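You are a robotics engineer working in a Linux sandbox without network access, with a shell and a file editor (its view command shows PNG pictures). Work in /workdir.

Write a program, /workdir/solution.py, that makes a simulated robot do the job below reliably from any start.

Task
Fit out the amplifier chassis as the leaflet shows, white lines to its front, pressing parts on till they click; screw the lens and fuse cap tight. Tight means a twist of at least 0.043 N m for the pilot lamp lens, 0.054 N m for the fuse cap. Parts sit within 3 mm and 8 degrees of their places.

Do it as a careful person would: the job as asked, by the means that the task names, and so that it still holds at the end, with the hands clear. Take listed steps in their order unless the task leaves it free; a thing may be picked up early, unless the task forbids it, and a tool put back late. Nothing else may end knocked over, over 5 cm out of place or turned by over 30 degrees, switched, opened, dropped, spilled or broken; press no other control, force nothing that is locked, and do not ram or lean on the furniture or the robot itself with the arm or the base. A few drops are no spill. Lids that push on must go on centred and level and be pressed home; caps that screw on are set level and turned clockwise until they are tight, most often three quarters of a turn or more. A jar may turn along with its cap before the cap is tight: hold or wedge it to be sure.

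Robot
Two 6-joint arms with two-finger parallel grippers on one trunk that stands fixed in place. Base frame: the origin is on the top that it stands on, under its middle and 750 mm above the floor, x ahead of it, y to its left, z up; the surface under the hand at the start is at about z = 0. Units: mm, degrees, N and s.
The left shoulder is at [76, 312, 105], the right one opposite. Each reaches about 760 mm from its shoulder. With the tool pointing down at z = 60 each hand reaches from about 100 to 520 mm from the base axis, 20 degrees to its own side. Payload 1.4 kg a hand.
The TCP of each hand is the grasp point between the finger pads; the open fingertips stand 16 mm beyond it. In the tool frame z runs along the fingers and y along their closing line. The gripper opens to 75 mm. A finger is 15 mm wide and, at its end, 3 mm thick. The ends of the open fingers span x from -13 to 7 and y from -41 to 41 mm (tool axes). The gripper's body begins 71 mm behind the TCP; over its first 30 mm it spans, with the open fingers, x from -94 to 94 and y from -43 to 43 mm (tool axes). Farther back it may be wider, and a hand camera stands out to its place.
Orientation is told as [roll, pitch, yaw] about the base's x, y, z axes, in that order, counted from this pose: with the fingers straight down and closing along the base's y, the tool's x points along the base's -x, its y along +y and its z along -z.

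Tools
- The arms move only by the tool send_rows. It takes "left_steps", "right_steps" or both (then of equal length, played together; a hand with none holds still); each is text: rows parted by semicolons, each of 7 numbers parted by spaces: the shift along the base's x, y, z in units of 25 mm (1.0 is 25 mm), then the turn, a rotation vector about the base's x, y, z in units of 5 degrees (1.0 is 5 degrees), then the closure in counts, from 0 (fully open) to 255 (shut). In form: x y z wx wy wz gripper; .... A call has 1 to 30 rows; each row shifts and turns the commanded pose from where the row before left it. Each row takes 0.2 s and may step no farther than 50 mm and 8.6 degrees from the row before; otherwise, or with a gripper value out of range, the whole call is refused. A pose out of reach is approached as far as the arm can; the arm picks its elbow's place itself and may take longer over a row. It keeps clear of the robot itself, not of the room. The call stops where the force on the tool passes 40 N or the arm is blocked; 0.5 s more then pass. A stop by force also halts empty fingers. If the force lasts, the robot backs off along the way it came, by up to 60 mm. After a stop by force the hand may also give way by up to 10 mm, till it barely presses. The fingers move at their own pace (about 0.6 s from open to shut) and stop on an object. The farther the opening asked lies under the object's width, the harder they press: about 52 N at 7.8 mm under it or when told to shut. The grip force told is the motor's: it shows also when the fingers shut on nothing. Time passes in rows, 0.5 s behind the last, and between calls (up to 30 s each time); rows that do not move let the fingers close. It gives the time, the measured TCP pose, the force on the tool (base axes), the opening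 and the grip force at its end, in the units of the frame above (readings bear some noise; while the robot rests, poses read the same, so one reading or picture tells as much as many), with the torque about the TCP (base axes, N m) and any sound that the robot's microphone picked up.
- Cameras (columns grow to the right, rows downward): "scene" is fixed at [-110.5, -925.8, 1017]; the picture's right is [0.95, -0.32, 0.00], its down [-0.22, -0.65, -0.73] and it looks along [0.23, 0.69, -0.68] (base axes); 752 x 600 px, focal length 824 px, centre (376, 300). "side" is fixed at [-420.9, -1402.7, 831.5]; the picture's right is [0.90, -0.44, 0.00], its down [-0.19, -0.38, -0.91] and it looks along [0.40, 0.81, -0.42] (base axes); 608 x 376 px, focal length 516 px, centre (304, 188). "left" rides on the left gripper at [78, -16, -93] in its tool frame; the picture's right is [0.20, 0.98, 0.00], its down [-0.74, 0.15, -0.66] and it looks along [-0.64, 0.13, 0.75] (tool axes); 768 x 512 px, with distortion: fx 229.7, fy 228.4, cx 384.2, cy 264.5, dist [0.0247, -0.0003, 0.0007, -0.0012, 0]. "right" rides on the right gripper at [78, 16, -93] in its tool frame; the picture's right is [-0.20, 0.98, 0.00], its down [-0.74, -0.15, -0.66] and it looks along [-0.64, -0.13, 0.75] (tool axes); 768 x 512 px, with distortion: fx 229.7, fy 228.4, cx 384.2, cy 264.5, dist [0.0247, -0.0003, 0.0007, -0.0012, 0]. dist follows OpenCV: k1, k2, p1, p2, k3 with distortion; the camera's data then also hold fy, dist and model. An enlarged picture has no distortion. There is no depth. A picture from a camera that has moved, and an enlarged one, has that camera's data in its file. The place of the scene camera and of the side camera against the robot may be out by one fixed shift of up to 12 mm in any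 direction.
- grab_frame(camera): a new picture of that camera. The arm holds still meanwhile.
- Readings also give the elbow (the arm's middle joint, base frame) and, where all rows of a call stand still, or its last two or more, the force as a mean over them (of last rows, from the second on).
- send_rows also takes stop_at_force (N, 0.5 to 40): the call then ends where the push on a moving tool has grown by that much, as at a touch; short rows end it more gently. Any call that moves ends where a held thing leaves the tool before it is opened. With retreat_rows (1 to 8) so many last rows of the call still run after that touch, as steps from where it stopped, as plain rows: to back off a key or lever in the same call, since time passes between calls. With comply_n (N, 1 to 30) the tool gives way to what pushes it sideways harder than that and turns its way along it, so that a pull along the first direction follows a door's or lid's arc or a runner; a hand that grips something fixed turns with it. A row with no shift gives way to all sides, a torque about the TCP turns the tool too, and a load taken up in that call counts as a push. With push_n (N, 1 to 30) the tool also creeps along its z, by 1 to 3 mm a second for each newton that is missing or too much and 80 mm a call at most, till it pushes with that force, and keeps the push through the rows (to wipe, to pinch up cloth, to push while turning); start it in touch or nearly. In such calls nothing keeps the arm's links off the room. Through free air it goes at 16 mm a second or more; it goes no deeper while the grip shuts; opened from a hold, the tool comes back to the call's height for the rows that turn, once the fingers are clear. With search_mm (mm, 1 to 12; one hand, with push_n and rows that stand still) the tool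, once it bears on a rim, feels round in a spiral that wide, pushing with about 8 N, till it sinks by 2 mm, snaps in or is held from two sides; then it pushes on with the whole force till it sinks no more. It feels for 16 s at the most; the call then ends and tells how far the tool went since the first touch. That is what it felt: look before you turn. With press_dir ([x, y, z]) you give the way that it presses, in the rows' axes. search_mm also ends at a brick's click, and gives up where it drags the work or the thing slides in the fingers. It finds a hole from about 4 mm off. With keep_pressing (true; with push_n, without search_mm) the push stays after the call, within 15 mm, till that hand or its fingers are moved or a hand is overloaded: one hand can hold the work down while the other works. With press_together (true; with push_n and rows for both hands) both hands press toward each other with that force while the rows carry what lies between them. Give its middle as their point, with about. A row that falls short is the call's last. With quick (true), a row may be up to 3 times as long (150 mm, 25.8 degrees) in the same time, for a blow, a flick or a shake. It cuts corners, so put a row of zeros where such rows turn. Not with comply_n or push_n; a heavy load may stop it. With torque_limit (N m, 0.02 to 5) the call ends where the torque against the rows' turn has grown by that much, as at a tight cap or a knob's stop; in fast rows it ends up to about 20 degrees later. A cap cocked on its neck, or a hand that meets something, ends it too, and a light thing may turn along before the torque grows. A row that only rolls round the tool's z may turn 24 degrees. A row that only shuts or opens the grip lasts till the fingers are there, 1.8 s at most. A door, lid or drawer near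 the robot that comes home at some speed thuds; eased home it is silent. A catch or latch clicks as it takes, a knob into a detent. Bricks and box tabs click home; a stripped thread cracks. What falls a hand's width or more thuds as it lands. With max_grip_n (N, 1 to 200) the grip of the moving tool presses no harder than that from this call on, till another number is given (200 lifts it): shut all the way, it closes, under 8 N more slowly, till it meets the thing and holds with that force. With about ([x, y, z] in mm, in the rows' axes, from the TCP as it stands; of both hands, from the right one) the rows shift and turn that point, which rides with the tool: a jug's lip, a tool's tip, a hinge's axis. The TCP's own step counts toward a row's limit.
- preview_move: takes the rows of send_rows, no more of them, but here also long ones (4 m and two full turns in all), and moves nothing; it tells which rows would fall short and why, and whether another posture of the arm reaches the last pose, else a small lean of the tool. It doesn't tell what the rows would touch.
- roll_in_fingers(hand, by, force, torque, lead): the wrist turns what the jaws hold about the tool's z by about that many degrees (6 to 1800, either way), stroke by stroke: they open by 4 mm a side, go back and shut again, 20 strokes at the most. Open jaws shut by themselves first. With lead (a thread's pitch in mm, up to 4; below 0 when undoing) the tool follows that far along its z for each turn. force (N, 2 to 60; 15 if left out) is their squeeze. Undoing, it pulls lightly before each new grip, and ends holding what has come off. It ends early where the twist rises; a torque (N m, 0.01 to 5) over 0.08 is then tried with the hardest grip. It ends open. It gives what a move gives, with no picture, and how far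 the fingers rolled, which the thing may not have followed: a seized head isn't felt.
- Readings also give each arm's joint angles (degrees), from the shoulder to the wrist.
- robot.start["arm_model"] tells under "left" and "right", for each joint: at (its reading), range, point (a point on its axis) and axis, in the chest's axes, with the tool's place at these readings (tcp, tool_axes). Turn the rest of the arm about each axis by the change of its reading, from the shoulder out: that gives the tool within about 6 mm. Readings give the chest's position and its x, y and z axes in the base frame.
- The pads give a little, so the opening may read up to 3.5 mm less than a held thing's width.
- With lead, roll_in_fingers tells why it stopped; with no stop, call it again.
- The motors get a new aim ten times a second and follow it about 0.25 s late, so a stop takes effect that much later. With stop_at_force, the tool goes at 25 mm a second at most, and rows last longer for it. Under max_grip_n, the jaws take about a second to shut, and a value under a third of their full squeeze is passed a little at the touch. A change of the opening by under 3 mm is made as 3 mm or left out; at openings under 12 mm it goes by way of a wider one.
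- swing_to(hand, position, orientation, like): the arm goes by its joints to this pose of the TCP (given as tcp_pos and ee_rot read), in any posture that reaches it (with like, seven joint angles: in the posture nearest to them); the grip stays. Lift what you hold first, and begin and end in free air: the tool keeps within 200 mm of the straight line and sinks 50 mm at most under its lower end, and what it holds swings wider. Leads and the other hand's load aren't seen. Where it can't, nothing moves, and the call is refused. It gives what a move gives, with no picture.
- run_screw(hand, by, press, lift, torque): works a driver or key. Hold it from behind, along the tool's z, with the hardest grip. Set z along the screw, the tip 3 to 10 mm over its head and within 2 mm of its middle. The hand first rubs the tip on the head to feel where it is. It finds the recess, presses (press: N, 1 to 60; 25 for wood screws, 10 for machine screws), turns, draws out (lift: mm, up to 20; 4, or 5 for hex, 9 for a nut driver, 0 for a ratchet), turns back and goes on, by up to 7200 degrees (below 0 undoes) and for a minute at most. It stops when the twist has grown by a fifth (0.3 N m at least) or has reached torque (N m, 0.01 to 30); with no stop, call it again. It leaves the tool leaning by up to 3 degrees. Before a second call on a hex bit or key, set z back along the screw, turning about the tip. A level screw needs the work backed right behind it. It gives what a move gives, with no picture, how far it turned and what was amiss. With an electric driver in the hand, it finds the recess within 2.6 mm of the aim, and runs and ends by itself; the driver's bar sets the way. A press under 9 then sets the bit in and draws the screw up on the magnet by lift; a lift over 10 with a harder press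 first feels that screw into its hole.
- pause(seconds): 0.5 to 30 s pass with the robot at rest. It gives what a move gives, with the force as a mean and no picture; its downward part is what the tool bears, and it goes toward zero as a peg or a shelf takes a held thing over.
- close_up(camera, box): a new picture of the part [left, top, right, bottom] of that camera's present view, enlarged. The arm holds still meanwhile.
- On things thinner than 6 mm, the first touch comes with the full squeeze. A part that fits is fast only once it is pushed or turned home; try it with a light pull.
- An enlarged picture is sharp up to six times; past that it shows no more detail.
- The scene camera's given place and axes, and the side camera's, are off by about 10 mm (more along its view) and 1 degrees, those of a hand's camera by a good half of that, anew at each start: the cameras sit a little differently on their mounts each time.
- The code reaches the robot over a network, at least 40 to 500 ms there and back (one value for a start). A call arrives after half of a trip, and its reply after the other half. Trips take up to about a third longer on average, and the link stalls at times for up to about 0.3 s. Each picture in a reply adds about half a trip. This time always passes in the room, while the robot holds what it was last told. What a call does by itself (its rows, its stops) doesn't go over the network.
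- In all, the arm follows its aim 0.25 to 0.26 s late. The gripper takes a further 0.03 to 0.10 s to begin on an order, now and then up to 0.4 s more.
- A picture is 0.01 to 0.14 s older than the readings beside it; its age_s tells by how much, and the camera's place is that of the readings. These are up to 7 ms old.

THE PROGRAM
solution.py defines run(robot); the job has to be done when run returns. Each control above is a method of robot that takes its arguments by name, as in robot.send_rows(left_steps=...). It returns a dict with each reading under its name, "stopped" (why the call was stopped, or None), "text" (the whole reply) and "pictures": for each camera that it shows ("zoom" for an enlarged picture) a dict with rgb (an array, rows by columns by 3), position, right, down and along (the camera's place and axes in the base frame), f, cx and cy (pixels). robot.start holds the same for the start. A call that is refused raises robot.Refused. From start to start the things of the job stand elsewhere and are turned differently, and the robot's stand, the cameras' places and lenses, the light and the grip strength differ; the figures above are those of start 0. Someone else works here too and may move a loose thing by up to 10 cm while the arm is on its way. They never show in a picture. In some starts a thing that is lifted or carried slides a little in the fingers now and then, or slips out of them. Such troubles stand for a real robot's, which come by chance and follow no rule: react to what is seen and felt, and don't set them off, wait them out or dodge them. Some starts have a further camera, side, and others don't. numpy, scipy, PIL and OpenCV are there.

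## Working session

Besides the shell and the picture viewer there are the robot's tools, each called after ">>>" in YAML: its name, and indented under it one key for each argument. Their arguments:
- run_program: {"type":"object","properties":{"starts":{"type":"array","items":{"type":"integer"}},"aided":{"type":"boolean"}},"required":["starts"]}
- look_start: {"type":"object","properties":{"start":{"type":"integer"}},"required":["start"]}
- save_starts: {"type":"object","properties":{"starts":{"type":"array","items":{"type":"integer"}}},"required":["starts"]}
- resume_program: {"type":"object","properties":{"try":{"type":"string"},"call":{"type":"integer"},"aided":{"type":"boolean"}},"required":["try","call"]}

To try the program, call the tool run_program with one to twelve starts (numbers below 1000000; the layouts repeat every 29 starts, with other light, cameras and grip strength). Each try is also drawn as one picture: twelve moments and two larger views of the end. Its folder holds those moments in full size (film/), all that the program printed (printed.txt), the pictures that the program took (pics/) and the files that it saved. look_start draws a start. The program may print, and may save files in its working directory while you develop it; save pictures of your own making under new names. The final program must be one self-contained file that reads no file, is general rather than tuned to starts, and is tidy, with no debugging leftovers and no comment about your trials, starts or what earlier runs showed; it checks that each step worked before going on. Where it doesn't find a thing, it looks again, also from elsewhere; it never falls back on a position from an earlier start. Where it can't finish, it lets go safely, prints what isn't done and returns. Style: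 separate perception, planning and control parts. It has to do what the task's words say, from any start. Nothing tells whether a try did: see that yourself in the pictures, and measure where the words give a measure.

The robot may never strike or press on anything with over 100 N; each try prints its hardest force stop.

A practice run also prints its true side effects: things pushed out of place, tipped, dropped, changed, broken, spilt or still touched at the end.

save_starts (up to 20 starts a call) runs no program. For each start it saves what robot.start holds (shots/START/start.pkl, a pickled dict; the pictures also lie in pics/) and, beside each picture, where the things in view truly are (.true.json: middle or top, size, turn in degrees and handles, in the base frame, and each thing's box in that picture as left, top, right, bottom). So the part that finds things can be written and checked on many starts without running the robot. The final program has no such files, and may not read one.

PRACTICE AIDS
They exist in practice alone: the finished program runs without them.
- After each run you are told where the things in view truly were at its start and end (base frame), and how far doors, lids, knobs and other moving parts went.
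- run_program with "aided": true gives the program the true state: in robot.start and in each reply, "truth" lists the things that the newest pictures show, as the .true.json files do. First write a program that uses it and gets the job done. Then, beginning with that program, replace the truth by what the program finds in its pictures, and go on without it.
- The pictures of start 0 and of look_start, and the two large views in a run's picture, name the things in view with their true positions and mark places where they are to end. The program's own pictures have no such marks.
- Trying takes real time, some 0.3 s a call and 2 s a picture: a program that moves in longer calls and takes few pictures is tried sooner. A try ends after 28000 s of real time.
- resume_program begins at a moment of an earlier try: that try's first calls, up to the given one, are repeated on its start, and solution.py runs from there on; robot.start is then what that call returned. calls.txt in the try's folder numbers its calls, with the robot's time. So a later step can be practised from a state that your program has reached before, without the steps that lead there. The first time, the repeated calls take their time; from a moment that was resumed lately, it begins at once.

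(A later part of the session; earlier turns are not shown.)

```bash
cd /workdir && cat src/f_paths.py src/g_moves.py
```

```text
# ======================================================================================
# Planning: the arm's shape, clear paths and places to look from
# ======================================================================================

OPEN = 75.0


def finger_edge(z):
    """The x of a finger's sloping edge; its straight edge is at x = 7 and its tip at z = 16."""
    return np.interp(z, (-50, -40, -20, 0, 8, 16), (-95, -68, -44, -24, -13, -8))


@functools.lru_cache(maxsize=None)
def hand_balls(gap, side):
    """Balls (x, y, z, radius in the tool frame) that fill the fingers, the gripper and its camera."""
    balls = []
    for z in (15.5, 10, 4, -3, -11, -20, -30, -41, -53):
        r = np.interp(z, (-55, -30, -10, 0, 7, 16), (22, 13, 8, 5.5, 4.4, 3)) / 2
        far = finger_edge(z)
        for x in np.linspace(7 - r, far + r, 1 + math.ceil((7 - far - 2 * r) / max(5, 1.6 * r))):
            balls += [(x, s * (gap / 2 + r), z, r) for s in (1, -1)]
    wide = max(45, gap / 2 + 25) - 12
    balls += [(x, y, -77, 12.5) for x in np.linspace(-83, -5, 5) for y in np.linspace(-wide, wide, 6)]
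    balls += [(-44, 0, z, 31) for z in (-105, -130, -155, -178)]
    balls += [(-15 + 93 * t, -16 * side * t, -118, 10) for t in np.linspace(0, 1, 7)]
    return np.array(balls + [(88, -16 * side, -103, 20)], float)


@functools.lru_cache(maxsize=None)
def hand_groups(gap, closed_gap, side):
    """The hand's balls, its closed fingertips and the wrist in groups of neighbours.

    The balls are made the larger the farther they are from the fingertips."""
    closed = hand_balls(closed_gap, side)
    balls = np.concatenate([hand_balls(gap, side), closed[closed[:, 2] > 0], [(-44, 0, -225, 42)]])
    balls[:, 3] += 0.03 * np.maximum(np.hypot(balls[:, 0], balls[:, 2] - 8) - 15, 0)
    groups = [balls]
    while len(groups) < 16:
        group = groups.pop(int(np.argmax([np.ptp(g[:, :3], axis=0).max() * len(g) ** 0.5 for g in groups])))
        along = group[:, np.ptp(group[:, :3], axis=0).argmax()]
        groups += [group[along <= along.mean()], group[along > along.mean()]]
    return np.array([np.resize(group, (max(map(len, groups)), 4)) for group in groups])


class Clearance:
    """How far an arm, with its fingers at a gap and a load (balls in the tool frame), keeps from a room."""

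    LEVERS = np.radians(vec(430, 430, 380, 260, 190, 110))

    def __init__(self, model, room, gap, load=None):
        self.model, self.room = model, room
        self.balls = hand_balls(round(gap), model.kinematics.sign_of_side)
        if load is not None:
            self.balls = np.concatenate([self.balls, load])

    def of_hand(self, T):
        return float((self.room.distances(apply(T, self.balls[:, :3])).min(1) - self.balls[:, 3]).min())

    def of_arm(self, q):
        (shoulder, elbow, wrist, root), T = self.model.chain(q)
        links = np.concatenate([np.linspace(elbow, wrist, 7), [(wrist + root) / 2]])
        hand = apply(T, self.balls[:, :3])
        along = np.clip((hand - shoulder) @ unit(elbow - shoulder), 0, None)
        own = np.linalg.norm(hand - shoulder - np.outer(along, unit(elbow - shoulder)), axis=1) - self.balls[:, 3] - 33
        clear = self.room.distances(np.concatenate([hand, links])).min(1)
        clear -= np.concatenate([self.balls[:, 3], np.full(len(links), 38.0)])
        return float(min(clear.min(), own.min(), (root - shoulder) @ level(q[0]) - 45))

    def travel(self, a, b):
        """About the farthest that any point of the hand goes between two postures."""
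        return norm((b - a) * self.LEVERS)


def plan_path(clearance, start, goal, margin=16.0):
    """Postures from start to goal, clear of the room between each and the next; None if none are found.

    Close to either end the path may come as near to things as that end does."""
    ends = [(q, min(clearance.of_arm(q) - 1.0, margin)) for q in (start, goal)]

    def spare(q):
        wanted = min([margin] + [clear + 0.2 * clearance.travel(q, end) for end, clear in ends])
        return clearance.of_arm(q) - wanted

    def reach(a, b):
        """How much of the way from a to b is free."""
        length, done = clearance.travel(a, b), 0.0
        room = spare(a)
        while done < length:
            ahead = min(length, done + max(7.0, 0.8 * room))
            room = spare(a + (b - a) * ahead / length)
            if room < 0:
                return done / length
            done = ahead
        return 1.0

    if reach(start, goal) == 1.0:
        return [start, goal]
    random = np.random.default_rng(0)
    kinematics = clearance.model.kinematics
    low = np.maximum(np.minimum(start, goal) - (25, 35, 45, 50, 30, 50), kinematics.low + 5)
    high = np.minimum(np.maximum(start, goal) + (25, 12, 20, 20, 30, 50), kinematics.high - 5)
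    trees = [[[start]], [[goal]]]
    for attempt in range(500):
        target, tips = random.uniform(low, high), []
        for tree in trees[::1 if attempt % 2 else -1]:
            branch = min(tree, key=lambda path: clearance.travel(path[-1], target))
            share = reach(branch[-1], target)
            if share == 0:
                break
            target = branch[-1] + (target - branch[-1]) * (share if share == 1 else 0.85 * share)
            tree.append(branch + [target])
            tips.append(share)
        if len(tips) == 2 and tips[1] == 1.0:
            return shorten(trees[0][-1] + trees[1][-1][-2::-1], clearance, reach, random)
    return None


def shorten(path, clearance, reach, random):
    """Drops corners of a path and draws the others in, as far as it stays clear."""
    for attempt in range(12):
        i = 1
        while i < len(path) - 1:
            before, corner, after = path[i - 1:i + 2]
            if attempt % 4 == 0 and reach(before, after) == 1.0:
                del path[i]
                continue
            middle = before + (after - before) * random.uniform(0.2, 0.8)
            drawn = corner + (middle - corner) * random.uniform(0.0, 0.7, 6)
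            if reach(before, drawn) == 1.0 and reach(drawn, after) == 1.0:
                path[i] = drawn
            i += 1
    return path


def way_out(clearance, tool, part, rise=25.0):
    """The tool's poses that lift a part it has just gripped, drawing it out sideways first if that is clearer."""
    if part.tilt < 60:
        return [shifted(tool, rise * part.axis)]

    def squeeze(aside):
        steps = [aside * share for share in (0.3, 0.6, 1)] + [aside + rise * share * EZ for share in (0.2, 0.5, 1)]
        return sum(max(0.0, 1.5 - clearance.of_hand(shifted(tool, step))) for step in steps) + norm(aside) / 20

    aside = min([0 * EZ] + [far * level(a) + 0.5 * EZ for far in (5, 12, 25, 38, 50) for a in range(0, 360, 30)], key=squeeze)
    return [shifted(tool, aside), shifted(tool, aside + rise * EZ)]


def tool_turns(tilts, yaw_step):
    """Orientations of the tool: pointing down or leaning by these angles, at every heading."""
    leans = [rot(level(a) * tilt) for tilt in tilts for a in range(0, 360, 45 if tilt else 360)]
    return np.array([lean @ rot(EZ * yaw) @ TOOL_DOWN for lean in leans for yaw in range(0, 360, yaw_step)])


LOOKING_TURNS = tool_turns((0, 10, 20, 30, 42), 15)


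def viewpoint(clearance, now, eye, target, margin=22.0, heading_wanted=None):
    """A clear posture, close to the present one, with the camera at eye and the target well in its picture."""
    model = clearance.model
    lens = vec(CAMERA_AT[0], -16 * model.kinematics.sign_of_side, CAMERA_AT[2])
    way = unit(target - eye) @ LOOKING_TURNS
    down = np.degrees(np.arctan2(-way[:, 0], way[:, 2]))
    across = np.degrees(np.arcsin(way[:, 1]))
    off_centre = np.hypot((down - 14) / 9, across / 22)
    poses = np.array([pose(R, eye - R @ lens) for R in LOOKING_TURNS[off_centre < 1]]).reshape(-1, 4, 4)
    postures = model.rough_joints(poses)
    cost = np.linalg.norm((postures - now) * clearance.LEVERS, axis=1) + 110 * off_centre[off_centre < 1]
    if heading_wanted is not None:
        cost += 8 * np.abs(wrap(np.degrees(np.arctan2(-poses[:, 1, 0], -poses[:, 0, 0])) - heading_wanted))
    reached = model.kinematics.margin(postures) > 5
    return next((q for q in postures[reached][np.argsort(cost[reached])][:40] if clearance.of_arm(q) > margin), None)


# ======================================================================================
# Planning: the next move for a part. It goes to its seat if one hold suits both ends. Else it
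# is stood upright where a hand can take it from above, or first laid down where that can be done.
# All costs are in the same units, of which one more move costs MOVE.
# ======================================================================================

MOVE = 12.0
SPINS = np.arange(0, 360, 15)
TURNS = np.array([pose(rot(EZ * angle)) for angle in SPINS])
SUMS = (np.arange(len(SPINS))[:, None] + np.arange(len(SPINS))) % len(SPINS)


def grips_at(spin, lean, height, deep, aside):
    """Poses of the tool in a part's frame: it leans from the part's axis, and the axis at this
    height passes so deep beyond the TCP and so far aside from it."""
    grips = np.tile(np.eye(4), (len(spin), 1, 1))
    grips[:, :3, :3] = Rotation.from_euler("ZY", np.column_stack([spin, lean]), degrees=True).as_matrix() @ TOOL_DOWN
    grips[:, :3, 3] = np.outer(height, EZ) + np.einsum("nij,nj->ni", grips[:, :3, :3], np.column_stack([1 + 0 * deep, aside, -deep]))
    return grips


class Holds:
    """Ways to hold a kind of part, short of a turn round its axis.

    For each: the tool's pose in the part's frame, how far it leans from the axis, the gap and a
    cost, which is infinite if the pads would not bear."""

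    def __init__(self, kind, grips):
        heights = np.arange(0.25, kind.length, 0.5)
        x, _, z = np.einsum("nji,nhj->inh", grips[:, :3, :3], np.outer(heights, EZ) - grips[:, None, :3, 3])
        radii = kind.girth(heights) * ((z < 16) & (x < 7) & (x > finger_edge(z)))
        touched = (radii > radii.max(1, keepdims=True) - 0.5) & (radii > 0)
        count = np.maximum(touched.sum(1), 1)
        deep = np.where(touched, z, 16).min(1)
        self.grips, self.gaps = grips, 2 * radii.max(1)
        self.leans = np.round(np.degrees(np.arccos(np.clip(-grips[:, 2, 2], -1, 1))))
        self.costs = 60 / np.minimum(count, 50) + 5 * (self.gaps < 1.4 * kind.radius) + self.leans / 200
        self.costs += (self.leans > 30) * (np.abs(touched @ heights / count - kind.length / 2) / 25 + 0.15 * np.maximum(deep - 6, 0))
        self.costs[(count < 8) | (z.min(1) < -48) | (deep > 13.2) | (np.where(touched, z, -99).max(1) < 4)] = np.inf


@functools.lru_cache(maxsize=None)
def usual_grips(kind):
    rows = []
    for lean in [0] + [sign * lean for lean in (12, 25, 40, 50, 57, 66, 78, 90, 105, 120, 135) for sign in (1, -1)]:
        step = 7.0 if kind.length > 35 else 3.0 if abs(lean) > 30 else 1.5
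        rows += [(0, lean, height, deep, 0) for height in np.arange(kind.length - 2, 2, -step) for deep in (11, 6.5)[:1 + (abs(lean) > 30)]]
    grips = grips_at(*np.array(rows).T)
    return grips[np.isfinite(Holds(kind, grips).costs)]


def way_back(kind, grip):
    """How far the tool has to draw back from a grip for its fingertips to be well off the part."""
    if angle_between(grip[:3, 2], -EZ) > 30:
        return 38.0
    return kind.length - grip[2, 3] + 16 + 8


class Move:
    """An arm takes a part with the tool at grip, in the part's frame, and brings it to the pose place."""

    def __init__(self, cost, arm=None, part=None, grip=None, gap=0.0, opening=0.0, place=None):
        self.cost, self.arm, self.part, self.grip = cost, arm, part, grip
        self.gap, self.opening, self.place, self.seated = gap, opening, place, False

    def tool_at_end(self, held):
        """The tool's pose that brings the part to its place, if the part has the pose held in the tool frame."""
        R = self.place[:3, :3]
        if not (self.seated and self.part.kind.line):
            comes = (self.place @ self.grip @ held)[:3, :3]
            R = align(comes[:, 2], R[:, 2]) @ comes
        return pose(R, self.place[:3, 3]) @ inv(held)


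def cheapest(moves):
    return min(moves, key=lambda move: move.cost, default=Move(np.inf))


class Planner:
    """Plans for one part and its seat. rooms holds what each arm has to keep clear of.

    whim spreads the costs at random, so that a move that has failed need not be chosen again."""

    def __init__(self, rooms, ground, part, seat, whim, random, spare=12.0):
        self.rooms, self.ground, self.part, self.seat, self.kind = rooms, ground, part, seat, part.kind
        self.opening, self.whim, self.random = 2 * part.kind.radius + spare, whim, random
        self.holds, self.takes = Holds(part.kind, usual_grips(part.kind)), {}
        straight = np.flatnonzero(self.holds.leans <= (0 if seat.lead else 12 if seat.pressed else 25))
        self.fits = {arm: self._fits(arm, straight) for arm in rooms}
        self.least_fit = min(fit.min(initial=3 * MOVE) for _, fit in self.fits.values())

    def room_for_hand(self, arm, tools):
        """For poses of the open hand: how far the joints keep from their limits, and the hand from the room."""
        margin = arm.kinematics.margin(arm.model.rough_joints(tools))
        groups = hand_groups(round(self.opening), round(2 * self.kind.radius - 1), arm.kinematics.sign_of_side)
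        clear = np.full(margin.shape, -99.0)
        clear[margin > 0] = self.rooms[arm].least_distance(tools[margin > 0], groups, 6.0)
        return margin, clear

    def _strain(self, arm, tools, among):
        """The cost of having the open hand at each of these poses; infinite where it cannot be."""
        margin, clear = self.room_for_hand(arm, tools[among])
        strain = np.full(among.shape, np.inf)
        strain[among] = np.where((margin > 5) & (clear > 0.7), 3 / (np.abs(clear) + 0.7) - 0.45, np.inf) + 0.25 * np.maximum(13 - margin, 0)
        return strain

    def _table(self, arm, T, chosen, rise=25.0):
        """The costs of the chosen holds (rows) at each turn (columns) on the part at a pose.

        The hand also has to rise from there and to draw back along its fingers."""
        tools = T @ TURNS @ self.holds.grips[chosen, None]
        back, raised = tools.copy(), tools.copy()
        back[..., 3] -= tools[..., 2] * np.array([way_back(self.kind, grip) for grip in self.holds.grips[chosen]])[:, None, None]
        raised[..., 2, 3] += rise
        margin = np.minimum(*[arm.kinematics.margin(arm.model.rough_joints(poses)) for poses in (back, raised)])
        table = self._strain(arm, tools, margin > 4) + 0.2 * np.maximum(9 - margin, 0)
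        return table + 0.3 * self._strain(arm, back, np.isfinite(table)) + self.whim * self.random.random(table.shape)

    def _fits(self, arm, chosen):
        """The holds with which an arm can seat the part, and their costs."""
        seat = self.seat
        table = self._table(arm, seat.pose(seat.home), chosen, seat.clear + 7 - seat.home)
        table += (self.holds.costs + self.holds.leans / 8)[chosen, None]
        if seat.lead:
            beside = [[np.roll(np.isfinite(table), way * step, 1) for step in range(1, 17)] for way in (1, -1)]
            sweep = 15 * np.cumprod(beside, 1).sum((0, 1))
            table += np.where(sweep < 60, np.inf, 1200 / np.maximum(sweep, 1) - 5)
        elif self.kind.pins[0] and self.kind.line:
            table += 1.5 * (np.abs(wrap(SPINS - 180)) > 50)
        best = np.argsort(table.min(1))[:10]
        best = best[np.isfinite(table[best].min(1))]
        return chosen[best], table[best]

    def _takes(self, arm):
        """The costs of all holds on the part where it is."""
        if arm not in self.takes:
            self.takes[arm] = self._table(arm, self.part.T, np.arange(len(self.holds.costs))) + self.holds.costs[:, None]
        return self.takes[arm]

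    def can_be_taken(self):
        return any(np.isfinite(self._takes(arm)).any() for arm in self.rooms)

    def take_only_by(self, offers):
        """Lets the part be taken by these (arm, grip, cost) alone."""
        first = len(self.holds.grips)
        self.holds = Holds(self.kind, np.array([*self.holds.grips] + [grip for _, grip, _ in offers]))
        self.takes = {arm: np.full((len(self.holds.grips), len(SPINS)), np.inf) for arm in self.rooms}
        for row, (arm, _, cost) in enumerate(offers, first):
            self.takes[arm][row, 0] = cost
        return self

    def reach_in(self):
        """For a part that none of the usual holds can get at: seeks the clearest grips between and beside them."""
        low, high = vec(-180, -135, 2, 8, -4), vec(180, 135, self.kind.length - 2, 13, 4)
        offers = []
        for arm in self.rooms:
            guesses = self.random.uniform(low, high, (12000, 5))
            for step in range(7):
                holds = Holds(self.kind, grips_at(*guesses.T)) if step else None
                tools = self.part.T @ grips_at(*guesses.T)
                margin, clear = self.room_for_hand(arm, tools)
                back = np.minimum(*self.room_for_hand(arm, tools @ pose(p=-30 * EZ))) if step else margin
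                costs = -3 * np.minimum(np.minimum(clear, margin - 6), back - 3) + (holds.costs if step else 0)
                best = np.argsort(costs)[:40 if step else 150]
                found = [(arm, grips_at(*guesses[i:i + 1].T)[0], costs[i] + 18) for i in best[:6] if clear[i] > -0.5 and min(margin[i], back[i]) > 0]
                spread = self.random.normal(size=(500, 5)) * (8, 8, 4, 1.5, 1.5) * 0.7 ** step
                guesses = np.concatenate([guesses[best], np.clip(guesses[self.random.choice(best, 500)] + spread, low, high)])
            offers += found
        return self.take_only_by(offers)

    def _move(self, arm, chosen, table, T, future):
        """The best move to the pose T, or to a turn of it, with the future costs of each turn."""
        if not len(chosen):
            return Move(np.inf)
        total = self._takes(arm)[chosen, :, None] + table[:, SUMS] + future
        row, spin, turn = np.unravel_index(total.argmin(), total.shape)
        hold = chosen[row]
        return Move(total.min(), arm, self.part, TURNS[spin] @ self.holds.grips[hold], self.holds.gaps[hold],
                    self.opening, T @ TURNS[turn])

    def _best_takes(self, arm, count):
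        """The cheapest holds on the part where it is, of as many different leans as may be."""
        costs, leans = self._takes(arm).min(1), self.holds.leans
        rank = costs + 0.5 * np.sum((leans == leans[:, None]) & (costs < costs[:, None]), 1)
        best = np.argsort(rank)[:count]
        return best[np.isfinite(costs[best])]

    def to_seat(self):
        if self.part.line_hidden:
            return Move(np.inf)
        turns = np.where(SPINS == 0, 0.0, np.inf if self.kind.line else 0.0)
        move = cheapest(self._move(arm, *self.fits[arm], self.seat.pose(self.seat.home), turns) for arm in self.rooms)
        move.seated = True
        return move

    def _onward(self, spot):
        """For the part upright at a spot, at each turn: the cost of getting it to its seat from there."""
        costs = np.full(len(SPINS), self.least_fit + 2 * MOVE + norm(spot - self.seat.place) / 25)
        for arm, (chosen, fit) in self.fits.items():
            if len(chosen):
                table = self._table(arm, pose(p=spot), chosen)
                costs = np.minimum(costs, (fit[:, :, None] + table[:, SUMS]).min((0, 1)))
        if not self.kind.line:
            return np.full(len(SPINS), MOVE + costs.min())
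        return MOVE + ndimage.gaussian_filter1d(costs, 1 if self.part.line_seen else 2.5, mode="wrap")

    def _spots(self, arm, size, count):
        """Free, flat places of this radius in an arm's reach, the best first, each with a cost."""
        spots = np.stack(np.meshgrid(np.arange(-170, 131, 15.0), np.arange(-500, 521, 15.0), [0.0]), -1).reshape(-1, 3)
        spots[:, 2] = self.ground.under(spots)
        around = self.ground.under(spots[:, None] + (size + 4) * np.array([level(a) for a in range(0, 360, 30)]))
        spots = spots[np.all(around == spots[:, 2:], 1) & np.isin(spots[:, 2], (0, MAT_TOP, CHASSIS_TOP))]
        out = np.linalg.norm(spots - arm.foot, axis=1)
        spots = spots[(out > 150) & (out < 480)]
        room = self.rooms[arm]
        beside = np.array([s.T[2, 3] + s.half[2] for s in room.solids]) > spots[:, 2:] + 1
        free = np.where(beside, room.distances(spots + 12 * EZ), np.inf).min(1) - size
        costs = 0.05 * np.maximum(35 - free, 0) + 1.2 * (spots[:, 2] == 0) + 4 * (spots[:, 2] == CHASSIS_TOP)
        costs += np.linalg.norm(spots - self.part.middle, axis=1) / 250 + np.linalg.norm(spots - self.seat.place, axis=1) / 400
        picked = []
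        for i in np.argsort(costs)[free[np.argsort(costs)] > 9]:
            if len(picked) < count and all(norm(spots[i] - spot) > 40 for spot, _ in picked):
                picked.append((spots[i], costs[i]))
        return picked

    def upright(self):
        best = Move(np.inf)
        for arm in self.rooms:
            chosen = self._best_takes(arm, 28)
            least = self._takes(arm).min() + MOVE + self.least_fit
            for spot, cost in self._spots(arm, self.kind.radius, 50) if len(chosen) else []:
                if np.isfinite(best.cost) and cost + least > best.cost - 0.8:
                    break
                table = self._table(arm, pose(p=spot), chosen)
                if np.isfinite(table).any():
                    best = cheapest([best, self._move(arm, chosen, table, pose(p=spot), self._onward(spot) + cost)])
        return best

    def laid_down(self):
        """The best move that leaves the part lying so that the same arm can stand it up."""
        holds, best = self.holds, Move(np.inf)
        leaning = np.flatnonzero((holds.leans >= 50) & (holds.leans <= 57))
        leaning = leaning[np.argsort(holds.costs[leaning])][:24]
        for arm in self.rooms:
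            chosen = self._best_takes(arm, 12)
            if not len(chosen):
                continue
            stands = [self._table(arm, pose(p=spot), leaning).min(1) + cost for spot, cost in self._spots(arm, self.kind.radius, 14)]
            stands = np.min(stands, 0, initial=2 * MOVE) + holds.costs[leaning]
            raising = np.argsort(stands)[:8]
            for spot, cost in self._spots(arm, self.kind.length / 2, 8):
                for angle in range(0, 360, 30):
                    T = placed(self.kind, spot + self.kind.radius * EZ, level(angle), EZ).T
                    table = self._table(arm, T, chosen)
                    if np.isfinite(table).any():
                        onward = (self._table(arm, T, leaning[raising]).min(1) + stands[raising]).min()
                        best = cheapest([best, self._move(arm, chosen, table, T, 2.5 * MOVE + cost + min(onward, 2 * MOVE))])
        return best


def next_move(planners, steps=(Planner.to_seat, Planner.upright, Planner.laid_down)):
    """The best move of the first sort that any of these planners finds."""
    for step in steps:
        move = cheapest(step(planner) for planner in planners)
        if np.isfinite(move.cost):
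            return move
    return None
```

```bash
cd /workdir && cat src/h_arm.py src/i_cell.py
```

```text
# ======================================================================================
# Control: one arm. Its joints are soft, so it is told poses through its model, and presses
# by aiming beyond what it touches.
# ======================================================================================


class Setback(Exception):
    """A step did not go as it should."""


class GiveUp(Exception):
    """The job cannot go on."""


def closure_for(gap):
    return int(np.clip(round(255 * (1 - gap / OPEN)), 0, 255))


class Arm:
    BENCH_GUESS = vec(260.0, 120.0, 0.0)

    def __init__(self, robot, name):
        self.robot, self.name = robot, name
        self.kinematics = Kinematics(robot.start["arm_model"][name], robot.start["chest position"])
        self.model = ArmModel(self.kinematics, self.BENCH_GUESS)
        self.rest_posture = vec(12.0 * self.kinematics.sign_of_side, -28.0, 108.0, 80.0, 0.0, 0.0)
        self.closure, self.play, self.q, self.clicked = 0, 0.0, None, False
        self.part, self.held, self.held_gap = None, None, 0.0
        self._note(robot.start)
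        self.aim = self.read

    def _note(self, reply):
        self.reply = reply
        self.read = pose_from_reading(reply[f"{self.name}_tcp_pos"], reply[f"{self.name}_ee_rot"])
        q = self.kinematics.inverse(self.read)
        self._note_swing(self.kinematics.from_reading(reply[f"{self.name}_joint angles"]) if np.isnan(q).any() else q)
        self.gap = reply[f"{self.name}_finger_gap"]
        self.clicked |= bool(re.search(r"heard:.*(snap|click)", reply["text"]))
        if self.part:
            self.part.T = self.tool @ self.held

    def _note_swing(self, q):
        if self.q is not None:
            self.play = float(np.clip(self.play + (q[0] - self.q[0]) / 0.15, -1, 1))
        self.q = q

    @property
    def tool(self):
        """Where the tool truly is."""
        return self.model.tool(self.q, self.play)

    @property
    def aimed(self):
        """Where the tool would truly be if it touched nothing."""
        q = self.kinematics.inverse(self.aim)
        return self.tool if np.isnan(q).any() else self.model.tool(q, self.play)

    @property
    def foot(self):
        return self.model.on_bench(self.kinematics.base * (1, 1, 0))

    @property
    def load(self):
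        """The held part as balls in the tool frame."""
        return Part(self.part.kind, self.held).balls() if self.part else None

    def solids(self, q=None):
        """The arm as an obstacle for the other one."""
        (shoulder, elbow, wrist, root), T = self.model.chain(self.q if q is None else q)
        return [post(shoulder + 45 * EZ, 65), rod(shoulder, elbow, 45), rod(elbow, wrist, 45), rod(wrist, root, 45),
                Solid(T @ pose(p=(5, 0, -120)), (105, 62, 60)), Solid(T @ pose(p=(-35, 0, -22)), (45, 50, 38))]

    def stand_solids(self):
        """The arm's own foot, and the mast that stands between the arms."""
        x, y, _ = self.foot
        mast = self.model.on_bench(vec(-20, 0, 0)) * (1, 1, 0)
        return [block((x - 41, x + 41, y - 105, y + 105), 15.0), post(vec(x, y, 130), 48), post(mast + 700 * EZ, 75)]

    def posture(self, T):
        q = self.model.joints(T, self.play)
        if self.kinematics.margin(q) < 0:
            raise Setback(f"a pose is out of the {self.name} arm's reach")
        return q

    def _row(self, A, B):
        step = np.concatenate([(B[:3, 3] - A[:3, 3]) / 25.0, rotvec(B[:3, :3] @ A[:3, :3].T) / 5.0])
        return " ".join(f"{v:.4f}" for v in step) + f" {self.closure}"

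    def _send(self, aims, **options):
        """Steps through these aims, given as the motors read them; gives why it was stopped, if it was."""
        for first in range(0, len(aims), 30):
            poses = [self.aim] + aims[first:first + 30]
            rows = "; ".join(self._row(A, B) for A, B in zip(poses, poses[1:]))
            try:
                self._note(self.robot.send_rows(**{f"{self.name}_steps": rows}, **options))
            except self.robot.Refused as refusal:
                raise Setback(f"a move was refused: {refusal}")
            stopped = self.reply["stopped"]
            self.aim = self.read if stopped else poses[-1]
            if self.part and (stopped or self.gap < 0.5 * self.held_gap):
                self._note(self.robot.pause(seconds=0.5))
                if self.gap < 0.5 * self.held_gap:
                    raise Setback(f"the {self.part.kind.name} has left the fingers")
            if stopped:
                return stopped
        return None

    def _send_all(self, aims, **options):
        stopped = self._send(aims, **options)
        if stopped:
            raise Setback(f"the {self.name} arm was stopped: {stopped}")

    def follow(self, path, stride=42.0):
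        """Goes through a path of postures in free air, slowing down at its corners."""
        aims, self.aim = [], self.read
        for a, b in zip(path, path[1:]):
            fine = [self.kinematics.forward(q) for q in np.linspace(a, b, 17)]
            gaps = np.array([pose_gap(A, B) for A, B in zip(fine, fine[1:])]).max(0) * 16
            count = math.ceil(max(gaps[0] / stride, gaps[1] / 8.2, 0.01))
            pace = np.concatenate([[0.35], np.ones(count - 1), [0.45, 0.2]])
            aims += [self.kinematics.forward(a + (b - a) * share) for share in np.cumsum(pace) / pace.sum()]
            self._note_swing(b)
        self._send_all(aims)

    def _aims(self, poses, stride):
        """The aims along straight lines through true poses, at most a stride apart."""
        aims = [self.aim]
        for T in poses:
            A, B = aims[-1], self.kinematics.forward(self.posture(T))
            distance, angle = pose_gap(A, B)
            count = math.ceil(max(distance / stride, angle / 8.4, 0.01))
            aims += [blend(A, B, (i + 1) / count) for i in range(count)]
        return aims[1:]

    def glide(self, *poses, stride=8.0):
        self._send_all(self._aims(poses, stride))

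    def twist(self, poses, torque):
        """Turns through true poses; gives whether this much torque has stopped it."""
        stopped = self._send(self._aims(poses, 12.0), torque_limit=torque)
        if stopped and "torque" not in stopped:
            raise Setback(f"the {self.name} arm was stopped: {stopped}")
        return bool(stopped)

    def settle(self, T, within=0.8, tries=3):
        """Corrects what the soft joints leave over; only for use in free air."""
        for _ in range(tries):
            if max(pose_gap(self.tool, T)) < within:
                break
            self.aim = self.read
            self.glide(T, stride=6.0)

    def press(self, q, force):
        """Presses the held part's foot straight down on what has stopped it at a posture."""
        start = self.kinematics.inverse(self.aim)
        goal = np.clip(self.kinematics.pressing(q, self.held[:3, 3], force), self.kinematics.low + 1, self.kinematics.high - 1)
        count = math.ceil(np.abs(goal - start).max() / 0.8 + 0.01)
        self._send([self.kinematics.forward(step) for step in np.linspace(start, goal, count + 1)[1:]])

    def set_gap(self, gap, force=200):
        self.closure = closure_for(gap)
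        self._send([self.aim], max_grip_n=force)

    def grip(self, part, force):
        """Closes the fingers on a part, which comes to lie midway between them."""
        self.set_gap(0, force)
        held = inv(self.tool) @ part.T
        touch = held[:3, 3] + held[:3, 2] * ((10 * EZ - held[:3, 3]) @ held[:3, 2])
        R = align(held[:3, 2], held[:3, 2] * (1, 0, 1))
        self.held = pose(R @ held[:3, :3], touch * (1, 0, 1) + R @ (held[:3, 3] - touch))
        self.part, self.held_gap = part, self.gap

    def release(self, gap):
        self.part = None
        self.set_gap(gap)

    def picture(self, box=None):
        """A picture from the hand's camera, or an enlarged part of it, with the lens's true pose."""
        if box is None:
            reply = self.robot.grab_frame(camera=self.name)
        else:
            reply = self.robot.close_up(camera=self.name, box=[int(round(b)) for b in box])
        view = View(reply["pictures"]["zoom" if box is not None else self.name])
        view.shot = Shot(self.q, self.play, inv(self.read) @ view.T)
        view.past_fingers = view.shot.lens[:3, :3].T @ vec(1.0, 0.0, 0.62)
        view.T, view.gap = self.model.camera(view.shot), self.gap
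        return view


# ======================================================================================
# Control: both arms on the bench. Moves them clear of everything and looks for the parts.
# ======================================================================================

TIP_WINDOW = (256, 165, 512, 336)

# For each arm: where it looks to learn its errors (target, lean of the view, heading of the hand),
# where it then looks for parts, the area that this covers and the parts that are laid out there.
SIGHTS = {"left": [((0, 120, 59), (0, 0), None), ((-20, 280, 20), (0, 0), 70), ((0, 60, 59), (0, 0.3), -100),
                   ((-30, 180, 59), (0.2, 0), -80)],
          "right": [((-20, -170, 59), (0, 0), None), ((-30, -150, 59), (0, -0.2), 130), ((-30, -190, 40), (0, 0), -20)]}
LOOKS = {"left": [((-40, 290), (0, 0)), ((-40, 410), (0, 0)), ((0, 510), (0, -0.2)), ((60, 430), (0, 0)),
                  ((130, 460), (-0.2, -0.1)), ((130, 300), (-0.2, 0)), ((50, 290), (0, 0)), ((0, 360), (-0.5, 0))],
         "right": [((-105, -130), (-0.15, 0)), ((-80, -220), (0, 0)), ((-60, -310), (0, 0)), ((-60, -430), (0, 0)),
                   ((50, -450), (0, 0)), ((50, -370), (0, 0)), ((50, -270), (0, 0))]}
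AREAS = {"left": [(-125, 190, 205, 550)], "right": [(-135, 125, -520, -205), (-135, -90, -205, -60)]}
LAID_OUT = {"left": [POWER, RECTIFIER, CAPACITOR, PREAMP], "right": [SHIELD, LENS, CAP, BLACK_KNOB, RED_KNOB]}


class Cell:
    """The two arms with what is known of the bench."""

    def __init__(self, robot):
        self.arms = [Arm(robot, "left"), Arm(robot, "right")]
        self.edges, self.ground = bench_edges(), Ground()
        self.parts = []
        self.unseen = {"left": [block(AREAS["left"][0], 88.0)], "right": [block(AREAS["right"][0], 65.0)]}

    def other(self, arm):
        return self.arms[1 - self.arms.index(arm)]

    def things(self, arm, without=None):
        """What stands on the bench round an arm."""
        solids = floors() + fixtures() + furniture() + arm.stand_solids()
        return solids + [solid for part in self.parts if part is not without for solid in part.solids()]

    def clearance(self, arm, gap=0.0):
        room = Room(self.things(arm, arm.part) + self.unseen[arm.name] + self.other(arm).solids())
        return Clearance(arm.model, room, max(gap, arm.gap), arm.load)

    def travel(self, arm, goal, gap=None):
        """Takes an arm to a posture by a clear path, with its fingers going to a gap on the way."""
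        clearance = self.clearance(arm, gap or 0.0)
        path = plan_path(clearance, arm.q, goal) or plan_path(clearance, arm.q, goal, 8.0)
        if path is None:
            raise Setback(f"the {arm.name} arm finds no clear path")
        if gap is not None:
            arm.closure = closure_for(gap)
        arm.follow(path)

    def rest(self, arm):
        if np.abs(arm.q - arm.rest_posture).max() > 6:
            self.travel(arm, arm.rest_posture)

    def aim(self, arm, target, distance, lean=(0, 0), heading_wanted=None):
        """Brings the camera over a target, leaning toward the arm's foot as far as it has to; False if it cannot."""
        clearance = self.clearance(arm, OPEN)
        home = unit((arm.foot - target) * (1, 1, 0))
        for farther in (1.0, 1.12, 1.3):
            for inward in (0.0, 0.15, 0.3, -0.15, 0.5, 0.75, -0.3, 1.0, 1.4):
                eye = target + farther * distance * unit(vec(*lean, 1) + inward * home)
                posture = viewpoint(clearance, arm.q, eye, target, heading_wanted=heading_wanted)
                if posture is not None:
                    self.travel(arm, posture, OPEN)
                    return True
        return False

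    def overview(self, arm):
        """A whole picture, placed by the bench's edges where it shows enough of them."""
        view = arm.picture()
        view.placed = locate_camera(arm.model, view.shot, view, self.edges, Room(self.things(arm)))
        return view

    def enlarged(self, arm, whole, target, zoom):
        half = vec(whole.width, whole.height) / (2 * zoom)
        middle = np.clip(whole.project(target), half, (whole.width, whole.height) - half)
        return arm.picture([*(middle - half), *(middle + half)])

    def scan_of(self, arm, whole, view, target, without=None):
        """Makes an enlarged picture ready, placed like the whole one that was taken with it."""
        view.T = whole.T @ inv(whole.shot.lens) @ view.shot.lens
        view.tool = view.T @ inv(arm.model.lens(view.shot))
        balls = hand_balls(round(view.gap), arm.kinematics.sign_of_side)
        view.hand = np.column_stack([apply(view.tool, balls[:, :3]), balls[:, 3]])
        return Scan(view, Room(self.things(arm, without)), norm(view.eye - target))

    def look_at(self, arm, part):
        """A close picture of a part from where the arm is."""
        whole = self.overview(arm)
        if part is arm.part:
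            part.T = arm.tool @ arm.held
        return self.scan_of(arm, whole, self.enlarged(arm, whole, part.middle, 2.5), part.middle, part)

    def look_in_hand(self, arm):
        """Brings the held part's pose up to date; gives whether it has slid."""
        scan = self.look_at(arm, arm.part)
        arm.part.T = scan.view.tool @ arm.held
        slid = find_in_hand(arm.part, scan.view.tool, scan)
        arm.held = inv(scan.view.tool) @ arm.part.T
        return slid

    def look_for_line(self, arm, part):
        """Looks at a standing part from one side after another till its white line shows; gives whether it has."""
        for turn in (0, 90, 180, 270, 45, 135, 225, 315):
            side = level(heading(part.T[:3, 0]) + turn)
            if not part.line_seen and self.aim(arm, part.middle, 190, 0.7 * side[:2]):
                find_again(part, self.look_at(arm, part), self.ground)
        return part.line_seen

    def unfold(self):
        """Draws both hands in and up from where they start, before anything is known of the bench."""
        for arm in self.arms:
            arm.follow([arm.q, vec(arm.q[0], *arm.rest_posture[1:5], arm.q[5])])

    def find_bench(self, arm):
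        side = arm.kinematics.sign_of_side
        for swing, shoulder, roll in ((-8, -20, 0), (-28, -15, -25), (-50, -3, -50), (10, -18, 10), (-35, -12, 20), (-58, 3, -30)):
            if side > 0 or swing < -40:
                arm.follow([arm.q, vec(side * swing, shoulder, 82 - shoulder, 83, 0, side * roll)])
                if self.overview(arm).placed:
                    return
        raise Setback("the chassis was not found")

    def survey(self, arm):
        """Lets an arm learn its errors, and finds the parts at its end of the bench."""
        self.find_bench(arm)
        tips, pictures, calibrated = [], [], False
        sights = [(vec(*target), 215, lean, facing) for target, lean, facing in SIGHTS[arm.name]]
        looks = [(vec(*target, 15), 238, lean, None) for target, lean in LOOKS[arm.name]]
        for number, (target, *how) in enumerate(sights + looks):
            if not self.aim(arm, target, *how):
                continue
            whole = self.overview(arm)
            if number >= len(sights):
                pictures.append((whole, self.enlarged(arm, whole, target, 2.0), target))
            if not calibrated:
                tips = tips[-5:] + [arm.picture(TIP_WINDOW)]
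                calibrated = len(tips) == 6 and locate_fingertips(arm.model, tips, arm.gap)
        if not calibrated:
            raise Setback(f"the {arm.name} camera does not show its fingertips")
        for whole, _, _ in pictures:
            place_again(arm.model, whole, self.edges, Room(self.things(arm)))
        scans = [self.scan_of(arm, *picture) for picture in pictures]
        self.parts += find_parts({kind: kind.count for kind in LAID_OUT[arm.name]}, AREAS[arm.name], scans, self.ground)
        self.parts += find_parts({FUSE: self.missing()[FUSE]}, [square(FUSE_STAND, 5)], scans, self.ground)
        self.unseen[arm.name] = []
        self.rest(arm)

    def missing(self):
        return {kind: kind.count - sum(part.kind is kind for part in self.parts) for kind in KINDS}

    def search(self, kind, near, within=np.inf, leans=((0, 0),)):
        """Looks for a missing part in ever wider circles round a place; gives whether it was found."""
        spots = [vec(x, y, 0) for x in (-170, -60, 40, 140) for y in range(-550, 551, 110)]
        spots = [near * (1, 1, 0)] + sorted(spots, key=lambda spot: norm((spot - near)[:2]))
        for lean in leans:
            for spot in spots:
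                arm = min(self.arms, key=lambda arm: norm(arm.foot - spot))
                target = spot + (self.ground.under(spot) + 10) * EZ
                if norm((spot - near)[:2]) > within:
                    break
                self.rest(self.other(arm))
                if not self.aim(arm, target, 235, lean):
                    continue
                whole = self.overview(arm)
                scan = self.scan_of(arm, whole, self.enlarged(arm, whole, target, 2.0), target)
                for balls in [part.balls() for part in self.parts] + [fixture_balls()]:
                    scan.cover(balls)
                found = find_parts(self.missing(), [square(spot, 85)], [scan], self.ground, self.parts)
                self.parts += found
                if any(part.kind is kind for part in found):
                    return True
        return False
```

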